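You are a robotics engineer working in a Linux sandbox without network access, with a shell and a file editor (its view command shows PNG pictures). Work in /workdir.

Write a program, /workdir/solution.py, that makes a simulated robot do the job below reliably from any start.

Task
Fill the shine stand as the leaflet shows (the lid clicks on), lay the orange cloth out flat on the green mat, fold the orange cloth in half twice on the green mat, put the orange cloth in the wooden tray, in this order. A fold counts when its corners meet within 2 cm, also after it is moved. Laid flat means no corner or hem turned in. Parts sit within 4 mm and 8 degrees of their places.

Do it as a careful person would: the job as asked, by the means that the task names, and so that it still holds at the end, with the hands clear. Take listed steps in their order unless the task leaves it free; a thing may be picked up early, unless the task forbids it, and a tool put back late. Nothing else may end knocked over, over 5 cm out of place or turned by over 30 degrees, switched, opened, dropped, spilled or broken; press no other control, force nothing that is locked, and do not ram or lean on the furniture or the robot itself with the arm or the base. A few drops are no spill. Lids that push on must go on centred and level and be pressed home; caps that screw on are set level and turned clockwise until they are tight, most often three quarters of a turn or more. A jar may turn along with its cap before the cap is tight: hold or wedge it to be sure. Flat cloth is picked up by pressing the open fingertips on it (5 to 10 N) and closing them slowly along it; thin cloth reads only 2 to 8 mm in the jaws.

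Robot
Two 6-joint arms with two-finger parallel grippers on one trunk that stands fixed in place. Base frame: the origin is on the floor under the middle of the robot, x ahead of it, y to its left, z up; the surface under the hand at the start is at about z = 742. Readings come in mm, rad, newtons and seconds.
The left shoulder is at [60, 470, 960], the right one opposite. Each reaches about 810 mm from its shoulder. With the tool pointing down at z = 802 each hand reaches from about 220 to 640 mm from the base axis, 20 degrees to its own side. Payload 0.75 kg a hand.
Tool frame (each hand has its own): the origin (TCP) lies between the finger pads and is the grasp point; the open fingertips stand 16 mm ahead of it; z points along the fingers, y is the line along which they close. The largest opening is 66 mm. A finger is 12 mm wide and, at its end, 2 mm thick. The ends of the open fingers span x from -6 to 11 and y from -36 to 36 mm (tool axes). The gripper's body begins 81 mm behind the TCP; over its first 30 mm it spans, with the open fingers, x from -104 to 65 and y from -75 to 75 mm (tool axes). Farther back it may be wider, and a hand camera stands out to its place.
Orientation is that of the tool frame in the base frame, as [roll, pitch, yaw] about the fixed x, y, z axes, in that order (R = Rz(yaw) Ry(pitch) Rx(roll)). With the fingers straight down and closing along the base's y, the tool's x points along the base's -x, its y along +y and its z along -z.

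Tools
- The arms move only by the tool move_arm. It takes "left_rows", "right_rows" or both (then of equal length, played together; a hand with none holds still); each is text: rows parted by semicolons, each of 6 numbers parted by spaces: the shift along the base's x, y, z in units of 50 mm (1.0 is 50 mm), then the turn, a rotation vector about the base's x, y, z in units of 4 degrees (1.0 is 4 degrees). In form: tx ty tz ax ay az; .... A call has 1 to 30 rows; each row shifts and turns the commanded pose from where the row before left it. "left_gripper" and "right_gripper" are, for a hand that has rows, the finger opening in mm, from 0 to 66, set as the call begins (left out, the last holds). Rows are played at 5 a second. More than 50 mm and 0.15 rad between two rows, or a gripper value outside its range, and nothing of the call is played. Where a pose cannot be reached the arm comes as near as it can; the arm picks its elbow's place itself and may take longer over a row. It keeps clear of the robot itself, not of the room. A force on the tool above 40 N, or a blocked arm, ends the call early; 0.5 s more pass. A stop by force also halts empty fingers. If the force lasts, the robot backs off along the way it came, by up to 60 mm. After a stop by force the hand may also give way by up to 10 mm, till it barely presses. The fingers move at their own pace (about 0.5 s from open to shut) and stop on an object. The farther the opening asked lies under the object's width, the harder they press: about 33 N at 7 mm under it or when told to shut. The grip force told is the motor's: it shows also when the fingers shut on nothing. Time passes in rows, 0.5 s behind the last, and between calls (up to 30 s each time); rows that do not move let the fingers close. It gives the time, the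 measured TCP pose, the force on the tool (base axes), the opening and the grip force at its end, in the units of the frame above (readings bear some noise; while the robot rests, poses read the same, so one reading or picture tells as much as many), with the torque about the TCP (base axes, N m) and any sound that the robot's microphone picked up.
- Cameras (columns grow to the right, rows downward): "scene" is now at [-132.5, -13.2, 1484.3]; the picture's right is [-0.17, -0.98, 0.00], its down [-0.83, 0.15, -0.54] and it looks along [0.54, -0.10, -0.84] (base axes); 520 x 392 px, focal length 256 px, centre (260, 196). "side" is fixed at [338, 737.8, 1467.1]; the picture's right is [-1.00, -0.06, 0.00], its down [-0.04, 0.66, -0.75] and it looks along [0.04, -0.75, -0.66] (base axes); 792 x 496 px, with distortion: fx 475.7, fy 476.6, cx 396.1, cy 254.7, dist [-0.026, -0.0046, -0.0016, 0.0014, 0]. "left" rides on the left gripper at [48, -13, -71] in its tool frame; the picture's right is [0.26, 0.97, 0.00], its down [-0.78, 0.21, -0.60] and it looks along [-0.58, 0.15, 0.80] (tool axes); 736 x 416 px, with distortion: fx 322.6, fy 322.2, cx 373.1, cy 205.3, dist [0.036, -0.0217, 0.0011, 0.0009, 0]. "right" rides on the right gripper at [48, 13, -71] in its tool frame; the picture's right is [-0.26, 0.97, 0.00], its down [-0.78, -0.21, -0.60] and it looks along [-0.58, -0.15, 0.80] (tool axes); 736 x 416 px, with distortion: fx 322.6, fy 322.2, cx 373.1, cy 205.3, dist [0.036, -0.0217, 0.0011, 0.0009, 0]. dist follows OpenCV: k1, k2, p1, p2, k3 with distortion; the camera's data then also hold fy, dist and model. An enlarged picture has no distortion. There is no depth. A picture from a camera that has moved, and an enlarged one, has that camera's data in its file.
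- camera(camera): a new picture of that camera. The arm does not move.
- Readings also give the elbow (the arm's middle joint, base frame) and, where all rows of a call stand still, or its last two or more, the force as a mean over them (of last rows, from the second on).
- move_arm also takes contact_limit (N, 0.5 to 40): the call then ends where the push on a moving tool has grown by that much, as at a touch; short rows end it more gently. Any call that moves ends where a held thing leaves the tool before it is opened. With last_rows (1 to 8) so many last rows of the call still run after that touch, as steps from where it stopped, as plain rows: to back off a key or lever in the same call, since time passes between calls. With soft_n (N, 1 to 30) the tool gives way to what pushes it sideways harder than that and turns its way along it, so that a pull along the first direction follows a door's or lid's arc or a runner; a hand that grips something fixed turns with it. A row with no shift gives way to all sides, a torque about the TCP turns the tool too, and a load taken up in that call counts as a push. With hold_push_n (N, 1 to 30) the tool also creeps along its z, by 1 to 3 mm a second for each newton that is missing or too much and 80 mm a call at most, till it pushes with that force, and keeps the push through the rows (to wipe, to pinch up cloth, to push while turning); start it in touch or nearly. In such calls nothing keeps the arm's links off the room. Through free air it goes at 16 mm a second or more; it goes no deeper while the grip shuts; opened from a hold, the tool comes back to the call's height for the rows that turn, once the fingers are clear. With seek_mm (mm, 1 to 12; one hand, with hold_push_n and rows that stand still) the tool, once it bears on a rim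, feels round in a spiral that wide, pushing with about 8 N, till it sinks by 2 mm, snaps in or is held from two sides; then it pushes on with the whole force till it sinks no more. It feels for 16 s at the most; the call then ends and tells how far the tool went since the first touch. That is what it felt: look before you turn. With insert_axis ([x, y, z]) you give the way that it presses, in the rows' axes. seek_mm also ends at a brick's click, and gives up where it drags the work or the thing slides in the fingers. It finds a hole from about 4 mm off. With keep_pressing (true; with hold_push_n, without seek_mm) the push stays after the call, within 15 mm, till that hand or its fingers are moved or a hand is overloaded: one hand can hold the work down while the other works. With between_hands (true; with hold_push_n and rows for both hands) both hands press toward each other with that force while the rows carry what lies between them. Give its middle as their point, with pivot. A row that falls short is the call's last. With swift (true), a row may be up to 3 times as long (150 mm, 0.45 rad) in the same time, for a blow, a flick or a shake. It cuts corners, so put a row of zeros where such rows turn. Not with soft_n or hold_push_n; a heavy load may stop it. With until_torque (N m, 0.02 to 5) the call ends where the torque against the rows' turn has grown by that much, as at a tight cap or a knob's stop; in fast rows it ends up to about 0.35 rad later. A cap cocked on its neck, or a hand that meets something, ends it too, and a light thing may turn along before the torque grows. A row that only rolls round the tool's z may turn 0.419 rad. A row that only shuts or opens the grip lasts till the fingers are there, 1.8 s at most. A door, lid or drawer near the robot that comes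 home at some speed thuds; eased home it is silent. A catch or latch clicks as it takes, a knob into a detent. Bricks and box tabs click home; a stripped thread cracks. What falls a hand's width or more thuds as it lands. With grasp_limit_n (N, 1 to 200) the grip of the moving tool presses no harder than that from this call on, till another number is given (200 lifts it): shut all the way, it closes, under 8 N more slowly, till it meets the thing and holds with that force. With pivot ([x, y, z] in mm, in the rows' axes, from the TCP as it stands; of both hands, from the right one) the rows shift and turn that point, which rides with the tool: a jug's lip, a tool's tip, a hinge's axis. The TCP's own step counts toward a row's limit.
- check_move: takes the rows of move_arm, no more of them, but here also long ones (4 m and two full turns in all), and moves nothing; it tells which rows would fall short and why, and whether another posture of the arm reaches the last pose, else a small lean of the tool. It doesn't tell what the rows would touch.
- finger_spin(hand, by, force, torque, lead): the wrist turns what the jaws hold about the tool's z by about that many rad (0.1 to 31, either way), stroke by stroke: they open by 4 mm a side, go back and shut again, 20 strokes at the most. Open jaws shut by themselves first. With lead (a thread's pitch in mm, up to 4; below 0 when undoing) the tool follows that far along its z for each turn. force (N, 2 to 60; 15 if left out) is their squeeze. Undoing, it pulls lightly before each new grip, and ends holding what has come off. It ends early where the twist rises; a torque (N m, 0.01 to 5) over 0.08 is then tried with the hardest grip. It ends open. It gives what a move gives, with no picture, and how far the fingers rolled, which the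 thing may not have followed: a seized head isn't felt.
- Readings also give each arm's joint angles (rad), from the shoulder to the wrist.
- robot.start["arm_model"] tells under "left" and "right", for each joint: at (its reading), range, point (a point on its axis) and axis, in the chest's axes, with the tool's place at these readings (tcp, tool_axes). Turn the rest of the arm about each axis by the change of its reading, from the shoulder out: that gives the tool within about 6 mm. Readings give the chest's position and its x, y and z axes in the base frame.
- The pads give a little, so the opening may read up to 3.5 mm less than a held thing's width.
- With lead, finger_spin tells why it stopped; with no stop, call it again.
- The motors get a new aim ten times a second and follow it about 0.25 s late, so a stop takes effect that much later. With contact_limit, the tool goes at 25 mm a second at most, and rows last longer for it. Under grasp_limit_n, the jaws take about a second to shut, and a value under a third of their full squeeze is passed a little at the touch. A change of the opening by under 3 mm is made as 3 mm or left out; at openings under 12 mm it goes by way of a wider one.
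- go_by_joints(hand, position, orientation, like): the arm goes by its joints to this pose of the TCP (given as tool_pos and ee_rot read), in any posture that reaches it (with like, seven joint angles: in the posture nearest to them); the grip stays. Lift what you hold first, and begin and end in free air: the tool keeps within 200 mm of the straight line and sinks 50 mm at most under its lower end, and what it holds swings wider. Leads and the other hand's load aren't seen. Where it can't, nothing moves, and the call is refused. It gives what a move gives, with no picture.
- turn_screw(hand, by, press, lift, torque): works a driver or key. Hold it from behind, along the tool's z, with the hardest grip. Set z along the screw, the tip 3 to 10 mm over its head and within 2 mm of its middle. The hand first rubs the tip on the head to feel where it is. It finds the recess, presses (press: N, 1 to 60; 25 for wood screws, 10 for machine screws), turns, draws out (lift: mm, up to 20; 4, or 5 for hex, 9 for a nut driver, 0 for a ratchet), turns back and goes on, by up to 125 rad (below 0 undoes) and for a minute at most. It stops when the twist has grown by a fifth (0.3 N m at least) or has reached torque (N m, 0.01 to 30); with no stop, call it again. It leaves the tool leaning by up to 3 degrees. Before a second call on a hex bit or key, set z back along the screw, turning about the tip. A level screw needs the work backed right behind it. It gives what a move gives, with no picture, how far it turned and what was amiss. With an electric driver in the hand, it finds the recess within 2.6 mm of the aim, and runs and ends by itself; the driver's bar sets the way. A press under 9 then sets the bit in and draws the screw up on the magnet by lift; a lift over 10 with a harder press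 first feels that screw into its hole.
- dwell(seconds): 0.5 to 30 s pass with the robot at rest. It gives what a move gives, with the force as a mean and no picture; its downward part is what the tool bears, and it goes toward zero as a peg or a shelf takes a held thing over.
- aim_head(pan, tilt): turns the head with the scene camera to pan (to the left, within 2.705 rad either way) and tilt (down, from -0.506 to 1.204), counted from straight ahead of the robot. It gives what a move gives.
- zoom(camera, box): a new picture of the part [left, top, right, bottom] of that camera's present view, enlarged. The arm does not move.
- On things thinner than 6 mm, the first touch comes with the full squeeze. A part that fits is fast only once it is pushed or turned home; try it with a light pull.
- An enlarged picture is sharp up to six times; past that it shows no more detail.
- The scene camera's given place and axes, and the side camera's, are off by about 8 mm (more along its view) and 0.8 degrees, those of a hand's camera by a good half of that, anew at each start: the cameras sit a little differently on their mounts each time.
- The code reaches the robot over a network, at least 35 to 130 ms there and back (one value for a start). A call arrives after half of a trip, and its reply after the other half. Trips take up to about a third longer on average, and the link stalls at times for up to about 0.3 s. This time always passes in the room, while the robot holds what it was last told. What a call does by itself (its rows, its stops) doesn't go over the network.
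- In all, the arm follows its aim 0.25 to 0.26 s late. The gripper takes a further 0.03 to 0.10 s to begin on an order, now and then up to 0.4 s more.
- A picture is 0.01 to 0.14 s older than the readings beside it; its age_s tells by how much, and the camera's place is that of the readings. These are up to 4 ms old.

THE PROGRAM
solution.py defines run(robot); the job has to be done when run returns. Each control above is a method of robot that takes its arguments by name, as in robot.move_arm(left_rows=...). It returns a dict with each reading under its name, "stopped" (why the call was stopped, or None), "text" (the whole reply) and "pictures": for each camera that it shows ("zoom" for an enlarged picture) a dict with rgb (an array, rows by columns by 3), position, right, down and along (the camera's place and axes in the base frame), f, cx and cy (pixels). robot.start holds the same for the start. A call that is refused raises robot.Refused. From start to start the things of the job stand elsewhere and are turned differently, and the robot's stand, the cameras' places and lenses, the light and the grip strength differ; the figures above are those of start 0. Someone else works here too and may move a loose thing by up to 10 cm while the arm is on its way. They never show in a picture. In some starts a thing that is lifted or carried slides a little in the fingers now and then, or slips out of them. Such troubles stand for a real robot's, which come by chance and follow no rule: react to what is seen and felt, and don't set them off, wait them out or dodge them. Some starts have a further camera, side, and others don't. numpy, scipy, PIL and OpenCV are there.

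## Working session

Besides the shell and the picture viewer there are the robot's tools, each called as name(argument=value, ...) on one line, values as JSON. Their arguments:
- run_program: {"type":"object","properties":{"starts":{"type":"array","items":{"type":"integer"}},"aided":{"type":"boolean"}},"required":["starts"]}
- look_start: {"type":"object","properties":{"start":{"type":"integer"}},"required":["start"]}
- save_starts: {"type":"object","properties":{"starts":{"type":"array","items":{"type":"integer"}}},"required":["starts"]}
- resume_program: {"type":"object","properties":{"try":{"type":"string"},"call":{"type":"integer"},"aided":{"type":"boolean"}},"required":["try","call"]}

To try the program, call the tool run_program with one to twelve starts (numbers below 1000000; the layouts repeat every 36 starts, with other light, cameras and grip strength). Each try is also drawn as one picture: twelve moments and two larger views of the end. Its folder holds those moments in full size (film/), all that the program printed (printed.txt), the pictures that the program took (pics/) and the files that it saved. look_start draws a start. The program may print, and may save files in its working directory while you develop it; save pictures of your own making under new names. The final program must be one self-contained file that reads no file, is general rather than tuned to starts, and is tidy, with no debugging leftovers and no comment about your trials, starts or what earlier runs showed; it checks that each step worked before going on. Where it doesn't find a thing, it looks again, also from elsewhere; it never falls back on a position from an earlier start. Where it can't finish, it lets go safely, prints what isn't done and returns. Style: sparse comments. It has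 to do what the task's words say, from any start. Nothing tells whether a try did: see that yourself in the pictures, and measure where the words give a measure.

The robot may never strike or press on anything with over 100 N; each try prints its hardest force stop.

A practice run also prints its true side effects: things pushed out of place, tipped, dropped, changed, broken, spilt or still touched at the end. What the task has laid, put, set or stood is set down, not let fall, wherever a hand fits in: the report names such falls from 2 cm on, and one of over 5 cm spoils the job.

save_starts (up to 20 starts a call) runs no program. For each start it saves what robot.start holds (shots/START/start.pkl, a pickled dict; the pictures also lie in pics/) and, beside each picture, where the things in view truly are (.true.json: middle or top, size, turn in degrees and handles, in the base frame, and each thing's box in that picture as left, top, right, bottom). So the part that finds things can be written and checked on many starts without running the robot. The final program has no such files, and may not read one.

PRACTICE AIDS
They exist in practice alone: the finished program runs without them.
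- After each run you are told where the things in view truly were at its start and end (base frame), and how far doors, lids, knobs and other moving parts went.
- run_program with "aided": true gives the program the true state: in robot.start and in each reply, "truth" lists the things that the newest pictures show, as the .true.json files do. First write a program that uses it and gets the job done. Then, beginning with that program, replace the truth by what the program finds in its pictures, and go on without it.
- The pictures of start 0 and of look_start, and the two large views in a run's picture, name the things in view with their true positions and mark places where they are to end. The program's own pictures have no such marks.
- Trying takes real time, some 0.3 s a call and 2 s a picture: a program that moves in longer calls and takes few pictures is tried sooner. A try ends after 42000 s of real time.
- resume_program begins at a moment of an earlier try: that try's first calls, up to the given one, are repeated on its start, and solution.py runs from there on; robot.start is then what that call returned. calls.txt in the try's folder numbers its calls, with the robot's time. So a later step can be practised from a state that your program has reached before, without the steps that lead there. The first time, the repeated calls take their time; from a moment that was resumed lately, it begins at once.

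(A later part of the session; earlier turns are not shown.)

```bash
cd /workdir && cat src/devlib.py src/pair.py src/clothvis.py src/clear.py
```

```text
import os,pickle,time,sys
from core import *
np.set_printoptions(precision=1,suppress=True,linewidth=190)
class Proxy:
    "records every call, for offline work"
    def __init__(s,robot): s._r=robot; s.start=robot.start; s.Refused=robot.Refused; s.calls=[]; s.truth={t['name']:t for t in robot.start.get('truth',[])}
    def __getattr__(s,n):
        f=getattr(s._r,n)
        def g(**k):
            try: r=f(**k)
            except s.Refused as e: log('REFUSED',len(s.calls),n,e); raise
            s.calls.append((n,k,r))
            if r.get('pictures'): s.truth.update({t['name']:t for t in r.get('truth',[])})
            if r['stopped']: log('STOPPED',len(s.calls),r['stopped'])
            if not r.get('pictures'):
                for l in r['text'].split('\n'):
                    if not l.startswith(('t:','left_','right_','left joints','right joints','chest','head pan','stops so far')) and l.strip() and l!=r['stopped']: log('TEXT',len(s.calls),l[:200])
            return r
        return g
_f=None
def log(*a,**k):
    global _f
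    if _f is None: _f=open('log.txt','w')
    print(*a,file=_f,flush=True,**k)
def save_state(rig,name,**extra):
    r=rig.robot; rig.robot=None
    pickle.dump((rig,extra),open(name+'.pkl','wb')); rig.robot=r; log('state',name,'at call',len(r.calls))
def load_state(robot,path):
    rig,extra=pickle.load(open(path,'rb')); rig.robot=robot; rig.snaps=0; return rig,extra
def cloth_truth(rig,mat,tag=''):
    v=rig.head_view(mat.p-[25,0,0],310); t=rig.robot.truth['orange cloth']; c=np.array(t['own_corners'])
    log(tag,len(rig.robot.calls),'cloth',(c-at_height(mat.p,0)).astype(int).tolist(),t['lies_open'],t['top_z'],'sides',norm(c-np.roll(c,-1,0)))
    return c
def peek(rig,p,r=150):
    if 'side' not in SIDE: return
    v=SIDE['side']; c=v.project(p); h=r*v.scale(p)*np.array([1,.63])
    rig.robot.zoom(camera='side',box=[float(x) for x in np.r_[c-h,c+h]])
SIDE={}
def side_init(rig):
    try: SIDE['side']=View(rig.robot.camera(camera='side')['pictures']['side'])
    except Exception as e: log('no side',e)
S6=[1,1,1,57,57,57]
def st(rig,tag,*arms):
    log(tag,len(rig.robot.calls),*['%s %.1f %.1f %.1f F%d %d %d o%.1f'%(a.side[0],*a.aim.twist_to(a.pose)[:3],*a.force.round(),a.opening) for a in arms or rig.arms])
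def begin(robot):
    from calib import find_mat,calibrate_hands
    robot=Proxy(robot); rig=Rig(robot); path='/workdir/cache/%d.pkl'%start_no()
    if os.path.exists(path):
        old,ex=pickle.load(open(path,'rb')); mat,tm=ex['mat'],ex['true_mat']; rig.head=old.head
        for a,b in zip(rig.arms,old.arms): a.calibration=b.calibration; a.lead=b.lead
        for arm in rig.arms: rig.jump(arm,arm.home)
        rig.take(robot.aim_head(pan=-0.06,tilt=0.88)); rig.take(robot.dwell(seconds=.5))
        from calib import fit_grid
        rig.head=rig.head.placed(fit_grid(rig.head_view(mat.p-[25,0,0],310),mat,(8,4,2))[0].pose)
    else:
        for arm in rig.arms: rig.jump(arm,arm.home)
        mat=find_mat(rig); tm=np.array(robot.truth['green mat']['top'])
        calibrate_hands(rig,mat); rig.park(); save_state(rig,'cal',mat=mat,true_mat=tm)
    from calib import recentre
    mat=recentre(rig,mat); side_init(rig); TM.append(tm)
    return rig,mat
TM=[]
def resume(robot,path):
    rig,ex=load_state(Proxy(robot),'/workdir/runs/'+path+'.pkl'); TM.append(ex['true_mat']); side_init(rig); return rig,ex['mat']
def checkpoint(rig,mat,name): save_state(rig,name,mat=mat,true_mat=TM[0])
def start_no(): return int(os.getcwd().split('start')[-1].split('_')[0])
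def ctruth(rig,tag=''):
    t=rig.robot.truth.get('orange cloth')
    if not t or not TM: return
    c=np.array(t['own_corners'])-TM[0]
    log(tag,len(rig.robot.calls),'TRUE',c.astype(int).tolist(),t['lies_open'],t['top_z'],'sides',norm(c-np.roll(c,-1,0)))
    return c
NAMES={'wax tin':'small wax tin','tin lid':'blue tin lid','bottle':'white lotion bottle','dauber':'dauber','brush':'red shine brush'}
def ptruth(rig,mat,kind,pose):
    t=rig.robot.truth.get(NAMES[kind.name])
    if not t or not TM: return ''
    return 'TRUE %.1f %.1f %.1f t%d'%(*(mat.apply(np.array(t['centre'])-TM[0])-pose.apply([0,0,kind.height/2])),t['tilt'])
KEPT=[]
def keep(name,*a):
    KEPT.append(name); pickle.dump(a,open('k%02d %s.pkl'%(len(KEPT),name),'wb'))

_play=Rig.play
def _checked(self,paths,**k):
    from clear import hand_points,Solid
    from scipy.spatial import cKDTree
    P=hand_points(40); B=Solid(Pose([-120,0,0]),(300,700),0,870); n=len(next(iter(paths.values()))); gap=body=999
    for i in list(range(0,n,2))+[n-1]:
        a,b=[(paths[x][i] if x in paths else x.aim).apply(P) for x in self.arms]
        gap=min(gap,cKDTree(a).query(b[::2],distance_upper_bound=60)[0].min()); body=min(body,B.distance(a).min(),B.distance(b).min())
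    if gap<15 or body<5: log('TEXT close',len(self.robot.calls),'gap %.0f body %.0f'%(gap,body))
    return _play(self,paths,**k)
Rig.play=_checked
def spread(c,n):
    if c is None: return ''
    d=c[:,None]-c[None]
    if n==1: d=np.array([c[3]-c[0],c[2]-c[1]])
    return 'xy %.0f 3d %.0f'%(norm(d[...,:2]).max(),norm(d).max())+(' %s'%d.astype(int).tolist() if n==1 else '')
def snap(rig,name,point,radius):
    v=rig.head_view(point,radius); cv2.imwrite('v_%s.png'%name,v.rgb[...,::-1]); return v
def sidesnap(rig,name,p,r):
    if 'side' not in SIDE: return
    v=SIDE['side']; c=v.project(p); h=r*v.scale(p)*np.array([1,.63])
    cv2.imwrite('v_%s.png'%name,rig.robot.zoom(camera='side',box=[float(x) for x in np.r_[c-h,c+h]])['pictures']['zoom']['rgb'][...,::-1])
from core import *
from clear import *

# ---------------------------------------------------------------- two hands on one hem

TILTS, ROLLS = np.radians(np.arange(-78, 79, 2.0)), np.radians(np.arange(-78, 79, 2.0))


def lean_costs(arm, tip, frame, roll, level):
    """For each tilt along the hem, the cost of the best lean across it with which the arm reaches tip."""
    tilts, rolls = np.meshgrid(TILTS, ROLLS, indexing="ij")
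    back = np.stack([np.cos(tilts) * np.sin(rolls), np.sin(tilts), np.cos(tilts) * np.cos(rolls)], -1) @ frame.R.T
    excess = arm.overreach(tip + (HAND + FINGERTIP[2]) * back, -back)
    cost = tilts ** 2 + (25 if level else 1) * (rolls - roll) ** 2 + 10 * excess
    return cost.min(1), ROLLS[cost.argmin(1)]


def finger_pose(frame, tip, side, tilt, roll):
    """The tool with its fingertips at tip, closing along the frame's x, its bracket toward side * y."""
    axes = frame.R @ rot_y(roll) @ rot([-tilt, 0, 0]) @ rot_z(side * np.pi / 2) @ TOOL_DOWN
    return Pose(tip - axes @ FINGERTIP + 6 * abs(axes[2, 0]) * UP, axes)


def hands_at(arms, frame, spots, roll=0.0):
    """Poses for the hands on the frame's +y and -y side, leaning no more than reach and room ask."""
    tips = frame.apply(spots)
    height = tips[:, 2].min() - MAT_Z
    (first, rolls_a), (second, rolls_b) = (lean_costs(arm, tip, frame, roll, height < 30) for arm, tip in zip(arms, tips))
    a, b = np.meshgrid(TILTS, TILTS, indexing="ij")
    room = norm(tips[0] - tips[1]) * np.cos((a + b) / 2) + np.where(a > b, 90, 220) * (a - b) - 146
    grazing = np.maximum(np.maximum(a, -b) - 0.55 - height / 150, 0)
    i, j = np.unravel_index((first[:, None] + second + 0.02 * np.maximum(-room, 0) + 50 * grazing).argmin(), a.shape)
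    return {arms[0]: finger_pose(frame, tips[0], 1, TILTS[i], rolls_a[i]),
            arms[1]: finger_pose(frame, tips[1], -1, TILTS[j], rolls_b[j])}
from core import *
from calib import *

# ---------------------------------------------------------------- seeing the cloth

CLOTH_SIDE = 300.0


def chroma(rgb):
    logs = np.log(blur(rgb, 0.8) + 8)
    return logs[..., :2] - logs[..., 1:]


def cloth_mask(view, mat):
    """Orange on the mat, and where it goes on past the mat's edge."""
    pixels = np.stack(np.meshgrid(*map(np.arange, view.size)), -1)
    beyond = np.abs(mat.local(view.on_level(pixels, MAT_Z))[..., :2]).max(-1) - MAT_HALF
    tint = chroma(view.rgb)
    red, light = tint[..., 0], blur(view.rgb[..., 0], 0.8)
    sure = cv2.erode(largest_blob((beyond < -4) & (red > 0.2) & (tint[..., 1] > 0.25)), disc(3)) > 0
    if sure.sum() < 200:
        return None
    cloth, bright = np.median(red[sure]), np.median(light[sure])
    rim = (beyond > 4) & (beyond < 14) & (light > 0.4 * bright)
    wood = np.percentile(red[rim], 40) if rim.any() else 0.4 * cloth
    green = (beyond < -4) & (red < -0.2)
    dull = np.median(light[green]) if green.any() else 0.3 * bright
    on_mat = (beyond < -1.5) & (red > 0.08) & ((light > (bright + dull) / 2) | (red > 0.6 * cloth))
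    off_mat = (beyond < 90) & (red > 0.3 * wood + 0.7 * cloth) & (light > 0.75 * bright)
    mask = cv2.morphologyEx((on_mat | off_mat).astype(np.uint8), cv2.MORPH_OPEN, disc(1))
    labels = cv2.connectedComponents(mask)[1]
    return ndimage.binary_fill_holes(labels == np.bincount(labels[sure & (mask > 0)]).argmax())


def even_outline(view, mask, z):
    """The mask's outline at height z, anticlockwise, a point to the millimetre."""
    points = view.on_level(ndimage.gaussian_filter1d(outline(mask), 0.8, axis=0, mode="wrap"), z)
    if cv2.contourArea(points[:, :2].astype(np.float32), True) < 0:
        points = points[::-1]
    points = np.r_[points, points[:1]]
    run = np.r_[0, np.cumsum(norm(np.diff(points, axis=0)))]
    return np.stack([np.interp(np.arange(0, run[-1]), run, column) for column in points.T], -1)


class Corner:
    """A corner of an outline, from straight lines fitted to either side of it."""

    def __init__(self, edge, index, span=32):
        self.index = index
        lines = []
        for side in (-1, 1):
            points = edge[(index + side * np.arange(6, span)) % len(edge), :2]
            direction = np.linalg.svd(points - points.mean(0))[2][0]
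            lines.append((points.mean(0), direction * np.sign(direction @ (points[-1] - points[0]))))
        (a, u), (b, v) = lines
        self.angle = np.arccos(np.clip(u @ v, -1, 1))
        self.inward = heading(u + v)
        meet = a + u * np.linalg.lstsq(np.c_[u, -v], b - a, rcond=None)[0][0]
        self.p = at_height(meet if norm(meet - edge[index, :2]) < 7 else edge[index], MAT_Z)
        self.bluntness = norm(meet - edge[index, :2])


class ClothShape:
    def __init__(self, view, mask, z=MAT_Z + 2):
        self.view, self.mask = view, mask
        self.edge = edge = even_outline(view, mask, z)
        flat = edge[:, :2].astype(np.float32)
        self.area = cv2.contourArea(flat)
        moments = cv2.moments(flat)
        self.centre = np.array([moments["m10"] / moments["m00"], moments["m01"] / moments["m00"], MAT_Z])
        before, after = unit(edge - np.roll(edge, 16, 0)), unit(np.roll(edge, -16, 0) - edge)
        turn = np.arctan2(np.cross(before, after)[:, 2], (before * after).sum(1))
        sharp = (turn == ndimage.maximum_filter1d(turn, 31, mode="wrap")) & (turn > 0.8)
        self.corners = [Corner(edge, index) for index in np.flatnonzero(sharp)]

    def box(self):
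        """The smallest box round the cloth: its pose, turned least from the base's axes, and its sides."""
        centre, size, angle = cv2.minAreaRect(self.edge[:, :2].astype(np.float32))
        yaw = wrap(np.radians(angle), np.pi / 2)
        swapped = abs(np.sin(np.radians(angle) - yaw)) > 0.5
        return Pose(at_height(centre, MAT_Z), rot_z(yaw)), np.array(size[::-1] if swapped else size)

    def extremes(self):
        """The outermost corners: near left, near right, far right, far left."""
        local = self.box()[0].local(self.edge)[:, :2]
        return [Corner(self.edge, (local @ way).argmax()) for way in ((-1, 1), (-1, -1), (1, -1), (1, 1))]


def see_cloth(rig, mat, point=None, radius=330):
    for _ in range(2):
        view = rig.head_view(mat.p - [25, 0, 0] if point is None else point, radius)
        mask = cloth_mask(view, mat)
        if mask is not None:
            return ClothShape(view, mask)
        point, radius = None, 450
    raise Trouble("the cloth was not found on the mat")
from core import *

# ---------------------------------------------------------------- clearance

class Solid:
    """An upright box with rounded upright edges, from the table to top; a cylinder if half is zero."""

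    def __init__(self, pose, half, radius, top):
        self.pose, self.half, self.radius, self.top = pose, np.array(half, float), radius, top

    def distance(self, points):
        side = box_distance(self.pose.local(points), self.half, self.radius)
        above = points[:, 2] - self.top
        return np.where((side > 0) & (above > 0), np.hypot(side, above), np.maximum(side, above))


def post(point, radius, top):
    return Solid(Pose(point), (0, 0), radius, top)


def block(low, high, pitch=14.0):
    axes = [np.linspace(a, b, int(np.ceil(abs(b - a) / pitch)) + 1) for a, b in zip(low, high)]
    return np.stack(np.meshgrid(*axes), -1).reshape(-1, 3)


HAND_BODY = [block((-38, -76, -112), (32, 76, -78)), block((-110, -24, -160), (-38, 24, -81)),
             block((30, -30, -90), (64, 30, -56)), block((-40, -38, -230), (36, 38, -112), 24)]


def hand_pieces(opening):
    """The hand as convex clouds of points in the tool's frame."""
    finger = np.concatenate([block((-5 - 0.32 * back, opening / 2, 16 - back),
                                   (10 + 0.28 * back, opening / 2 + min(2.5 + 0.57 * back, 42), 16 - back), 7)
                             for back in (0, 4, 9, 16, 25, 36, 49, 64, 80)])
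    return [finger, finger * [1, -1, 1]] + HAND_BODY


def hand_points(opening):
    return np.concatenate(hand_pieces(opening))


def hide_arm(view, arm):
    """Marks what the arm covers in a picture from the head."""
    shoulder, elbow, wrist = (block(point - 35, point + 35, 70) + arm.calibration[12:]
                              for point in arm.chain(arm.joints + arm.calibration[:6])[1][1:4])
    links = [np.r_[shoulder, elbow], np.r_[elbow, wrist]]
    for points in links + [arm.pose.apply(piece) for piece in hand_pieces(arm.opening)]:
        cv2.fillConvexPoly(view.hidden, cv2.convexHull(np.int32(np.clip(view.project(points), -9999, 9999))), 1)


def clearance(pose, solids, points):
    points = pose.apply(points)
    return min([solid.distance(points).min() for solid in solids], default=999.0)
```

```bash
cd /workdir && cat src/exp3.py; sed -n 1,45p src/exp.py; cat dev/sum.sh; cat dev/t_pair.py
```

```text
from exp import *
from pair import *
class Hem:
    def __init__(s,rig,arms,span): s.rig,s.arms,s.span=rig,arms,span
    def at(s,F,x,z,wider=0,roll=0.,dx=0.):
        w=(s.span+wider)/2; return hands_at(s.arms,F,[[x+dx,w,z],[x-dx,-w,z]],roll)
    def go(s,*ps,**k): return s.rig.move({a:[p[a] for p in ps] for a in s.arms},**k)
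    def take(s,E,o=40,m=-4,z0=1.5,force=7):
        x=m+o/2
        s.go(s.at(E,x,150,60),s.at(E,x,70,10),grip=o)
        pinch(s.rig,s.at(E,x,z0),o,force); s.span-=3
        ok=s.go(s.at(E,x,35),step=15); st(s.rig,'lift')
        return ok and min(a.opening for a in s.arms)>1.2
    def leave(s,G,x):
        s.go(s.at(G,x,70),s.at(G,x,150,60),step=25); s.rig.park()
def flat2(rig,mat,o=40,m=-4,side=16):
    L,R=rig.arms
    for k in range(3):
        s=see_cloth(rig,mat)
        cs=sorted([c for c in s.corners if c.angle<2 and c.bluntness<5],key=lambda c:c.p[0])
        pairs=[(a,b) for a in cs for b in cs if 230<(b.index-a.index)%len(s.edge)<340]
        a,b=min(pairs,key=lambda p:p[0].p[0]+p[1].p[0]-(p[0].p[1]-p[1].p[1]))
        g={}
        for arm,c,sg in((L,a,1),(R,b,-1)):
            h=c.inward+sg*np.pi/4
            g[arm]=tip_pose(arm,c.p+towards(h)*(m+o/2)+towards(h-sg*np.pi/2)*side+UP*1.5,h+sg*np.pi/2)
        pinch(rig,g,o)
        ok=rig.move({a:[g[a].shifted(UP*40)] for a in g},step=15); st(rig,'lift')
        if ok and min(L.opening,R.opening)>1.2: break
        rig.move({a:[a.aim.shifted(UP*60)] for a in g},grip=36)
        for a in g: rig.jump(a,a.home)
    H=Hem(rig,(L,R),254); G=mat@Pose([-208,np.clip(-120-mat.p[1],-55,48),0]); far=378-max(0,(norm((G.apply([378,127,0])-L.shoulder)[:2])-790)*1.3)
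    H.go(H.at(G,170,200),H.at(G,230,350),H.at(G,far,346),step=30,rest=7)
    H.go(H.at(G,far,329),H.at(G,far-60,274),H.at(G,66,40),H.at(G,41,12),step=25)
    H.go(H.at(G,36,1.5),rows=2,free=False); H.go(H.at(G,36,1.5),push=-UP*3)
    H.go(H.at(G,12,1.5),grip=o+4,rows=2,push=-UP*3); H.leave(G,12)
    s=see_cloth(rig,mat); ctruth(rig,'flat'); cv2.imwrite('v_flat.png',s.view.rgb[...,::-1]); return s
def true_corners(rig,mat): return mat.apply(np.array(rig.robot.truth['orange cloth']['own_corners'])-TM[0])
def release(H,G,d,z,how,dx=0.,o=40):
    if how=='air':
        H.go(H.at(G,d,z+12,dx=dx),step=10); H.go(H.at(G,d-20,z+12,dx=dx),grip=o+8,rows=2)
    elif how=='sweep':
        H.go(H.at(G,d,z+6,dx=dx),step=10); H.go(H.at(G,d-20,z+6,dx=dx),grip=o+4,rows=2); H.go(H.at(G,d-60,z+6,dx=dx),step=12); return d-60
    else:
        H.go(H.at(G,d,z+1,dx=dx),step=8,free=False); H.go(H.at(G,d-22,z+1,dx=dx),grip=o+6,rows=2,free=False)
    return d-21
def d1(rig,mat,s,how='low',over=0,dy=-3):
    L,R=rig.arms; nl,nr,fr,fl=[c.p for c in s.extremes()]; E=Pose((nl+nr)/2,rot_z(heading(nl-nr)-np.pi/2))
    H=Hem(rig,(L,R),norm(nl-nr)-32)
    if not H.take(E): raise Trouble('pinch')
    G=mat@Pose([np.clip(345-mat.p[0],-205,0),np.clip(-172-mat.p[1],-70,45),0])
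    H.go(H.at(E,110,170),H.at(E,130,300),H.at(G,40,352),H.at(G,-10,346),step=30,rest=7)
    H.go(H.at(G,-10,329),H.at(G,50,274),H.at(G,180,150),step=25)
    snap(rig,'apex1',G.apply([60,0,0]),230); ctruth(rig,'apex'); c=true_corners(rig,mat)
    G=Pose(at_height((c[0]+c[1])/2,MAT_Z),rot_z(heading(c[0]-c[1])-np.pi/2))@Pose([-over,dy,0]); d=36; r=135
    H.go(H.at(G,d+.62*r,.8*r),H.at(G,d+.32*r,.56*r),H.at(G,d+.1*r,.3*r),H.at(G,d+1,18),step=18)
    sidesnap(rig,'over1',G.apply([60,130,20]),130); ctruth(rig,'over')
    H.leave(G,release(H,G,d,3,how))
    s=see_cloth(rig,mat,G.apply([85,0,0]),200); cv2.imwrite('v_fold1.png',s.view.rgb[...,::-1]); log('RESULT fold1',how,spread(ctruth(rig,'fold1'),1)); return s
def handsnap(rig,name,arm):
    v=hand_view(rig,arm); cv2.imwrite('v_%s.png'%name,v.rgb[...,::-1]); return v
def flip(rig,mat,H,E,length,xf,idx,tag,o=40,m=-4,z0=1.5,h=16,wide=24,low=9,over=0,dy=0,brush=14):
    if not H.take(E,o,m,z0): raise Trouble('pinch')
    d=o+m; r=length/2-d-6; T=r+7; xh=xf-(length-d)+.43*T; x0=m+o/2
    H.go(H.at(E,(x0+xh)/2,T*.7),H.at(E,xh,T),H.at(E,xf-d-r,T),step=20,rest=2)
    snap(rig,tag+'apex',E.apply([xf-60,0,0]),230)
    ctruth(rig,'apex'); c=true_corners(rig,mat)
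    if len(idx)==2: G=Pose(at_height((c[idx[0]]+c[idx[1]])/2,MAT_Z),rot_z(heading(c[idx[0]]-c[idx[1]])-np.pi/2))@Pose([over-d,dy,0])
    else: G=E@Pose([E.local(c[idx[0]])[0]+over-d,E.local(c[idx[0]])[1]-H.corner+dy,0])
    H.go(H.at(G,-.6*r,.8*T),H.at(G,-.3*r,.56*T),H.at(G,-.09*r,.3*T),H.at(G,0,h),step=15); st(rig,'over')
    return G@Pose([d,0,0])
def f1(rig,mat,s,side=16,**k):
    L,R=rig.arms; nl,nr,fr,fl=[c.p for c in s.extremes()]; E=Pose((nl+nr)/2,rot_z(heading(nl-nr)-np.pi/2))
    H=Hem(rig,(L,R),norm(nl-nr)-2*side)
    return H,flip(rig,mat,H,E,350,520-E.p[0],(0,1),'f1',**k)
def result(rig,mat,tag,p,n,r=200):
    s=see_cloth(rig,mat,p,r); cv2.imwrite('v_%s.png'%tag,s.view.rgb[...,::-1]); log('RESULT',tag,spread(ctruth(rig,tag),n)); return s

def trace(rig,mat,H,G,tag,order=(3,0,2,1)):
    rig.head_view(G.p,220); c=G.local(true_corners(rig,mat)); f=[G.local(a.pose.apply(FINGERTIP))-[a.opening/2,0,0] for a in H.arms]
    F=lambda v:'%4.0f%4.0f'%(v[0],v[2])
    log('TR %-7s'%tag,'f',F(f[0]),' top',F(c[order[0]]),' bot',F(c[order[1]]),' | f',F(f[1]),' top',F(c[order[2]]),' bot',F(c[order[3]]))
from devlib import *
from calib import *
from clothvis import *
from clear import *
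rad=np.radians
def tip_pose(arm,tip,yaw,tilt=0.,roll=0.):
    sg=np.sign(np.cos(yaw-arm.outward(tip)))
    while True:
        R=rot_z(yaw)@rot_y(-tilt)@rot([roll,0,0])@TOOL_DOWN
        low=max((-R@[x,0,16])[2] for x in(-3,9))
        p=Pose(at_height(tip-R@FINGERTIP,tip[2]+low),R)
        if arm.reaches(p,18) or abs(tilt)>.9: return p
        tilt+=.03*sg
def air_pose(arm,tip,yaw,lean=0.):
    while True:
        R=arm.tool(tip,yaw,lean).R; p=Pose(tip-R@FINGERTIP,R)
        if arm.reaches(p,22) or lean>1.5: return p
        lean+=.03
def pinch(rig,g,opening,force=7,look=False,**k):
    rig.move({a:[g[a].shifted(UP*max(18,min(110,a.aim.p[2]-g[a].p[2]))),g[a].shifted(UP*16)] for a in g},grip=opening)
    rig.settle({a:g[a].shifted(UP*14) for a in g},2.5,2)
    rig.move({a:[g[a]] for a in g},step=5,free=False)
    rig.move({a:[g[a]] for a in g},rows=2,push=-UP*force); t=rig.reply['t']
    if look: peek(rig,list(g.values())[0].p-UP*8,60)
    rig.move({a:[g[a]] for a in g},push=-UP*force,grip=0,**{'rows':2,'grasp_limit_n':30,**k}); st(rig,'closed %.1fs'%(rig.reply['t']-t),*g)
    if look: peek(rig,list(g.values())[0].p-UP*8,60)
def corner_spot(c,yaw,opening,m):
    u,v=towards(c.inward+np.pi/4),towards(c.inward-np.pi/4); cl=towards(yaw+np.pi/2)
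    return c.p+sum(w*(m+opening/2*abs(cl@w)) for w in(u,v))
def flatten(rig,mat,o=40,m=-4,side=16,w=254,far=170,swing=False):
    L,R=rig.arms
    for k in range(3):
        s=see_cloth(rig,mat); ctruth(rig,'start')
        cs=sorted([c for c in s.corners if c.angle<2 and c.bluntness<5],key=lambda c:c.p[0])
        pairs=[(a,b) for a in cs for b in cs if 230<(b.index-a.index)%len(s.edge)<340]
        a,b=min(pairs,key=lambda p:p[0].p[0]+p[1].p[0]-(p[0].p[1]-p[1].p[1]))
        g={}
        for arm,c,sg in((L,a,1),(R,b,-1)):
            h=c.inward+sg*np.pi/4
            g[arm]=tip_pose(arm,c.p+towards(h)*(m+o/2)+towards(h-sg*np.pi/2)*side+UP*1.5,h+sg*np.pi/2)
        pinch(rig,g,o)
        ok=rig.move({a:[g[a].shifted(UP*40)] for a in g},step=15); st(rig,'lift')
        if ok and min(L.opening,R.opening)>1.2: break
        rig.move({a:[a.aim.shifted(UP*60)] for a in g},grip=36)
        for a in g: rig.jump(a,a.home)
#!/bin/bash
for d in $(ls -dv /workdir/runs/$1_*); do echo "${d##*_start}: $(grep -E 'ALL|TROUBLE|STOPPED|REFUSED|TEXT|RESULT' $d/log.txt | grep -vE "snap|TEXT close" | sed 's/stopped in row//; s/; the commanded.*//; s/, approached as far.*(row/ (row/' | cut -c1-${2:-90} | head -8 | tr '\n' '|') $(grep -A20 Traceback $d/printed.txt | tail -3)"; done
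import sys; sys.path.insert(0,'/workdir/src')
from devlib import *
from pair import *
from scipy.spatial import cKDTree
def info(g,o=40):
    P=hand_points(o); (a,pa),(b,pb)=g.items()
    gap=cKDTree(pa.apply(P)).query(pb.apply(P))[0].min()
    return 'gap %.0f '%gap+' | '.join('%s back %s over %.0f q %s body %.0f low %.0f'%(x.side[0],np.degrees(np.arcsin(-p.R[:2,2])).round(),x.overreach(p.p-p.R[:,2]*200,p.R[:,2]),np.round(x.joints_for(p)[[1,3,4,5]],2).tolist(),clearance(p,[Solid(Pose([-120,0,0]),(300,700),0,870)],P),p.apply(np.concatenate(HAND_BODY))[:,2].min()-742) for x,p in g.items())
if __name__=='__main__':
  for n in (1,12):
    rig,ex=pickle.load(open('/workdir/cache/%d.pkl'%n,'rb')); mat=ex['mat']; L,R=rig.arms; print(n,mat.p)
    y=np.clip(-150-mat.p[1],-55,55); E=Pose(mat.apply([0,y,0]),mat.R)
    for x,z in ((-172,1.5),(170,346),(140,330),(120,320),(60,250)):
        t=time.time(); g=hands_at((L,R),E,[[x,127,z],[x,-127,z]]); print(x,z,info(g),round(time.time()-t,3))
    x0=max(mat.p[0]-205,300); yl=mat.p[1]+y+145; ys=min(mat.p[1]+200,110)
    for yy,z in ((yl-16,2),(ys,150),(ys-110,15),(ys-160,15),(ys,300)):
        E=Pose([x0+84,yy,742],rot_z(-np.pi/2)); print(round(yy),z,info(hands_at((R,L),E,[[0,66,z],[0,-66,z]])))
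```

```bash
cd /workdir && cat src/calib.py
```

```text
from core import *
from devlib import *

# ---------------------------------------------------------------- calibration on the mat

MAT_HALF, GRID_PITCH, GRID_HALF = 220.0, 20.0, 200.0
# Outline of the fully open finger on the tool's +y side: tip, inner edge, outer edge.
FINGER_EDGES = [((7.5, 32.95, 16.28), (0.8, 32.88, 16.19), 6),
                ((-3.0, 33.32, 12.3), (-23.95, 39.18, -45.4), 14),
                ((13.51, 66.91, -28.37), (10.1, 36.56, 9.4), 14)]


def misfit(view, points, pixels, normals):
    return ((view.project(points) - pixels) * normals).sum(1)


def match_grid(view, mat, reach):
    """Finds the mat's printed lines within reach mm of where the view expects them."""
    lines = np.arange(-GRID_HALF, GRID_HALF + 1, GRID_PITCH)
    a, b = (v.ravel() for v in np.meshgrid(lines, np.r_[lines[:-1] + 6, lines[:-1] + 14]))
    points = mat.apply(np.r_[np.c_[a, b, 0 * a], np.c_[b, a, 0 * a]])
    tangents = np.repeat([mat.R[:, 1], mat.R[:, 0]], len(a), 0)
    pixels, normals = view.across(points, tangents)
    scale = np.abs(misfit(view, points + np.cross(tangents, UP), pixels, normals))
    green = cv2.morphologyEx((greenness(view.rgb) > 0.12).astype(np.uint8), cv2.MORPH_CLOSE, disc(2))
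    light = np.log(view.rgb[..., :2].sum(2, dtype=np.float32) + 10)
    ridges = (blur(light, 0.8) - blur(light, 2.2)) * cv2.erode(green, disc(3))
    offsets = np.arange(-30, 30.1, 0.5)
    scores = profiles(ridges, pixels, normals, offsets, (-3, -1.5, 0, 1.5, 3))
    scores[np.abs(offsets) > np.maximum(scale * reach, 1.6)[:, None]] = 0
    shift, height = peaks(scores, offsets)
    keep = (height > 0.015) & (scale > 0.4) & view.inside(pixels, 4) & (view.pose.local(points)[:, 2] > 20)
    return points[keep], (pixels + shift[:, None] * normals)[keep], normals[keep]


def fit_grid(view, mat, reaches):
    """The view moved to where the grid puts it, and the matches; None where they disagree."""
    for reach in reaches:
        found = match_grid(view, mat, reach)
        if len(found[0]) < 50:
            return None
        fit = solve(lambda x: np.r_[misfit(view.moved(x), *found), 0.02 * x / POSE_SCALE], np.zeros(6),
                    POSE_SCALE, loss="cauchy", f_scale=max(0.4, reach / 3))
        view = view.moved(fit.x)
    close = np.abs(misfit(view, *found)) < 0.8
    return (view, [column[close] for column in found]) if close.mean() > 0.75 else None


def green_square(view):
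    mask = largest_blob(cv2.morphologyEx((greenness(view.rgb) > 0.17).astype(np.uint8), cv2.MORPH_CLOSE, disc(2)))
    if not mask.any():
        return None
    centre, size, angle = cv2.minAreaRect(view.on_level(outline(mask), MAT_Z)[:, :2].astype(np.float32))
    if np.abs(np.array(size) / (2 * MAT_HALF) - 1).max() > 0.12:
        return None
    return Pose(at_height(centre, MAT_Z), rot_z(wrap(np.radians(angle), np.pi / 2)))


def find_mat(rig):
    """Finds the mat and corrects the head camera's pose on it."""
    for pan, tilt in ((-0.06, 0.88), (-0.15, 0.8), (0.1, 0.95), (-0.4, 0.88), (0.4, 0.88)):
        rig.take(rig.robot.aim_head(pan=pan, tilt=tilt))
        rig.take(rig.robot.dwell(seconds=0.5))
        rig.head = View(rig.robot.camera(camera="scene")["pictures"]["scene"])
        rough = green_square(rig.head)
        if rough is None:
            continue
        view = rig.head_view(rough.p - [25, 0, 0], 310)
        mat = green_square(view) or rough
        points, tangents = rectangle(np.zeros(3), MAT_HALF - 0.5, MAT_HALF - 0.5, 40)
        points, tangents = mat.apply(points), tangents @ mat.R.T
        for reach in (20, 5):
            pixels, normals = view.across(points, tangents)
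            offsets = np.arange(-reach, reach + 0.1, 0.5)
            slopes = -np.gradient(profiles(greenness(view.rgb), pixels, normals, offsets), axis=1)
            shift, height = peaks(slopes, offsets)
            keep = (height > 0.015) & view.inside(pixels, 3)
            found = points[keep], (pixels + shift[:, None] * normals)[keep], normals[keep]
            view = view.moved(solve(lambda x: np.r_[misfit(view.moved(x), *found), 0.02 * x / POSE_SCALE],
                                    np.zeros(6), POSE_SCALE, loss="cauchy").x)
        fit = fit_grid(view, mat, (5, 2))
        if fit:
            rig.head = rig.head.placed(fit[0].pose)
            return mat
    raise Trouble("the green mat was not found")


def align_by_colour(arm, shots, fingers, head, mat):
    """A rough calibration, under which the hand sees green where the head camera does."""
    patches = []
    for q, view in shots:
        small = cv2.resize(view.rgb, None, fx=0.125, fy=0.125, interpolation=cv2.INTER_AREA)
        coloured = np.ptp(small, axis=2) > 0.2 * small.max(2) + 6
        rows, columns = np.nonzero(cv2.erode(coloured.astype(np.uint8), np.ones((3, 3))))
        if len(rows):
            pixels = np.c_[columns, rows] * 8 + 3.5
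            spots = mat.local(view.placed(arm.camera(q, arm.calibration)).on_level(pixels, MAT_Z))
            near = (np.abs(spots[:, :2]) < MAT_HALF + np.array([40, 110])).all(1)
            patches.append((q, view.rays(pixels)[near] @ view.pose.R, greenness(small)[rows, columns][near]))

    def residuals(x):
        parts = [3 * x / CALIBRATION_SPREAD, misfit(shots[0][1].placed(arm.mount(x)), *fingers) / 2]
        for q, rays, seen in patches:
            if len(seen) > 50:
                camera = arm.camera(q, x)
                error = sample(reference, head.project(meet_level(camera.p, rays @ camera.R.T, MAT_Z))) - seen
                parts.append((error - np.median(error)) / 0.1)
        return np.concatenate(parts)

    for width in (24, 10, 4):
        reference = blur(greenness(head.rgb), width * head.scale(mat.p))
        arm.calibration = solve(residuals, arm.calibration, CALIBRATION_SPREAD, max_nfev=12).x


def finger_edges(opening):
    points, tangents = join(segment(*edge) for edge in FINGER_EDGES)
    points = points + [0, opening / 2 - 33, 0]
    return np.r_[points, points * [1, -1, 1]], np.r_[tangents, tangents * [-1, 1, -1]]


def finger_mask(view, opening):
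    """The part of a hand's picture that its fingers cover; the view is given in the tool's frame."""
    mask = np.zeros(view.rgb.shape[:2], np.uint8)
    for side in (1, -1):
        tip, inner, outer = view.project((np.array([edge[:2] for edge in FINGER_EDGES]) + [0, opening / 2 - 33, 0])
                                         * [1, side, 1])
        tip = tip + 0.2 * (tip - tip[::-1])
        wedge = [outer[1] + 9 * (outer[0] - outer[1]), *tip, inner[0] + 9 * (inner[1] - inner[0])]
        cv2.fillPoly(mask, [np.int32(wedge)], 1)
    return cv2.dilate(mask, disc(5))


def hand_view(rig, arm):
    view = View(rig.robot.camera(camera=arm.side)["pictures"][arm.side]).placed(arm.mount(arm.calibration))
    view.hidden = finger_mask(view, arm.opening)
    return view.placed(arm.camera(arm.joints, arm.calibration))


def fit_fingers(arm, views):
    """Places the camera on its mount by the outline of the fingers, which are dark in all views."""
    brightness = blur(np.percentile([view.rgb.max(2) for view in views], 70, axis=0), 0.7)
    dark, light = np.percentile(brightness, [20, 70])
    points, tangents = finger_edges(arm.opening)
    for reach, ceiling in ((45, 0.4), (12, 0.6), (3, 2)):
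        pixels, normals = views[0].placed(arm.mount(arm.calibration)).across(points, tangents)
        offsets = np.arange(-reach, reach + 0.1, 0.5)
        levels = np.minimum((profiles(brightness, pixels, normals, offsets) - dark) / (light - dark), ceiling)
        shift, height = peaks(np.gradient(levels, axis=1), offsets)
        keep = (height > 0.025) & views[0].inside(pixels, 3)
        found = points[keep], (pixels + shift[:, None] * normals)[keep], normals[keep]
        arm.calibration = solve(lambda x: np.r_[misfit(views[0].placed(arm.mount(x)), *found), x / CALIBRATION_SPREAD],
                                arm.calibration, CALIBRATION_SPREAD / 10).x
    return found


def fit_arm(arm, shots, head, mat):
    """Fits the arm's calibration to its (joints, view) shots; tells whether they bear it out."""
    lens = shots[0][1]

    def errors(x):
        return [misfit(lens.placed(arm.camera(q, x)), *found) for q, found in grids]

    def residuals(x):
        return np.concatenate([error * 8 / np.sqrt(len(error)) for error in errors(x)]
                              + [x / CALIBRATION_SPREAD * 0.5, misfit(lens.placed(arm.mount(x)), *fingers)])

    arm.calibration = np.zeros(15)
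    fingers = fit_fingers(arm, [view for _, view in shots])
    align_by_colour(arm, shots, fingers, head, mat)
    for reaches in ((9, 5, 2, 1), (3, 1)):
        fits = [(q, fit_grid(view.placed(arm.camera(q, arm.calibration)), mat, reaches)) for q, view in shots]
        grids = [(q, fit[1]) for q, fit in fits if fit]
        start = arm.calibration
        while len(grids) >= 3:
            arm.calibration = solve(residuals, start, CALIBRATION_SPREAD / 10).x
            misfits = [np.median(np.abs(error)) for error in errors(arm.calibration)]
            if max(misfits) < 0.9:
                break
            del grids[np.argmax(misfits)]
    log(arm.side, len(shots), len(grids), np.round([np.median(np.abs(e)) for e in errors(arm.calibration)], 2).tolist(), (arm.calibration / CALIBRATION_SPREAD).round(1).tolist(), len(fingers[0]), np.median(np.abs(misfit(lens.placed(arm.mount(arm.calibration)), *fingers))).round(2))  # DEV
    return len(grids) >= 5 and len(fingers[0]) > 45 and np.abs(arm.calibration / CALIBRATION_SPREAD).max() < 5


def calibrate_hands(rig, mat):
    """Learns where each hand and its camera truly are from pictures of the mat's grid."""
    # Place from the mat's middle, turn and lean in degrees.
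    stations = {rig.left: [(-150, 240, 170, -50, 0), (-60, 230, 150, -95, 10), (50, 260, 160, -140, 10),
                           (20, 330, 190, -90, 0), (-190, 330, 180, -70, 15), (-200, 170, 150, 0, -5),
                           (-170, 150, 150, -50, 25), (-100, 200, 190, -70, 5), (-20, 240, 170, -110, 15),
                           (-180, 220, 170, -30, 10), (-40, 200, 140, -150, 10), (-120, 260, 150, -80, -10)],
                rig.right: [(-150, -160, 170, 30, 0), (-20, -190, 130, 90, 0), (100, -160, 140, 130, 20),
                            (-110, -60, 150, 70, 25), (-200, -20, 150, -20, 0), (-200, -170, 130, -10, 15),
                            (-170, -220, 110, 50, -5), (-100, -220, 190, 60, 5), (20, -210, 170, 100, 15),
                            (-180, -140, 170, 20, 10), (-40, -200, 140, 150, 10), (-120, -260, 150, 80, -10)]}
    shots = {arm: [] for arm in rig.arms}
    pending = list(rig.arms)
    for index in range(len(stations[rig.left])):
        rig.move({arm: [arm.easy_tool(mat.p + stations[arm][index][:3], *np.radians(stations[arm][index][3:]))]
                  for arm in pending}, grip=66, rest=3)
        for arm in pending:
            shots[arm].append((arm.joints, hand_view(rig, arm)))
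        if index in (6, 9, 11):
            pending = [arm for arm in pending if not fit_arm(arm, shots[arm], rig.head, mat)]
        if not pending:
            return
    raise Trouble("the %s hand could not be calibrated" % pending[0].side)


def recentre(rig, mat):
    """Shifts the frame, which came from the head camera, so that the shoulders are in their places."""
    shift = -at_height(np.mean([arm.calibration[12:] for arm in rig.arms], 0), 0)
    rig.head = rig.head.placed(rig.head.pose.shifted(shift))
    for arm in rig.arms:
        arm.calibration[12:] += shift
        arm.aim = arm.aim.shifted(shift)
    return mat.shifted(shift)
```

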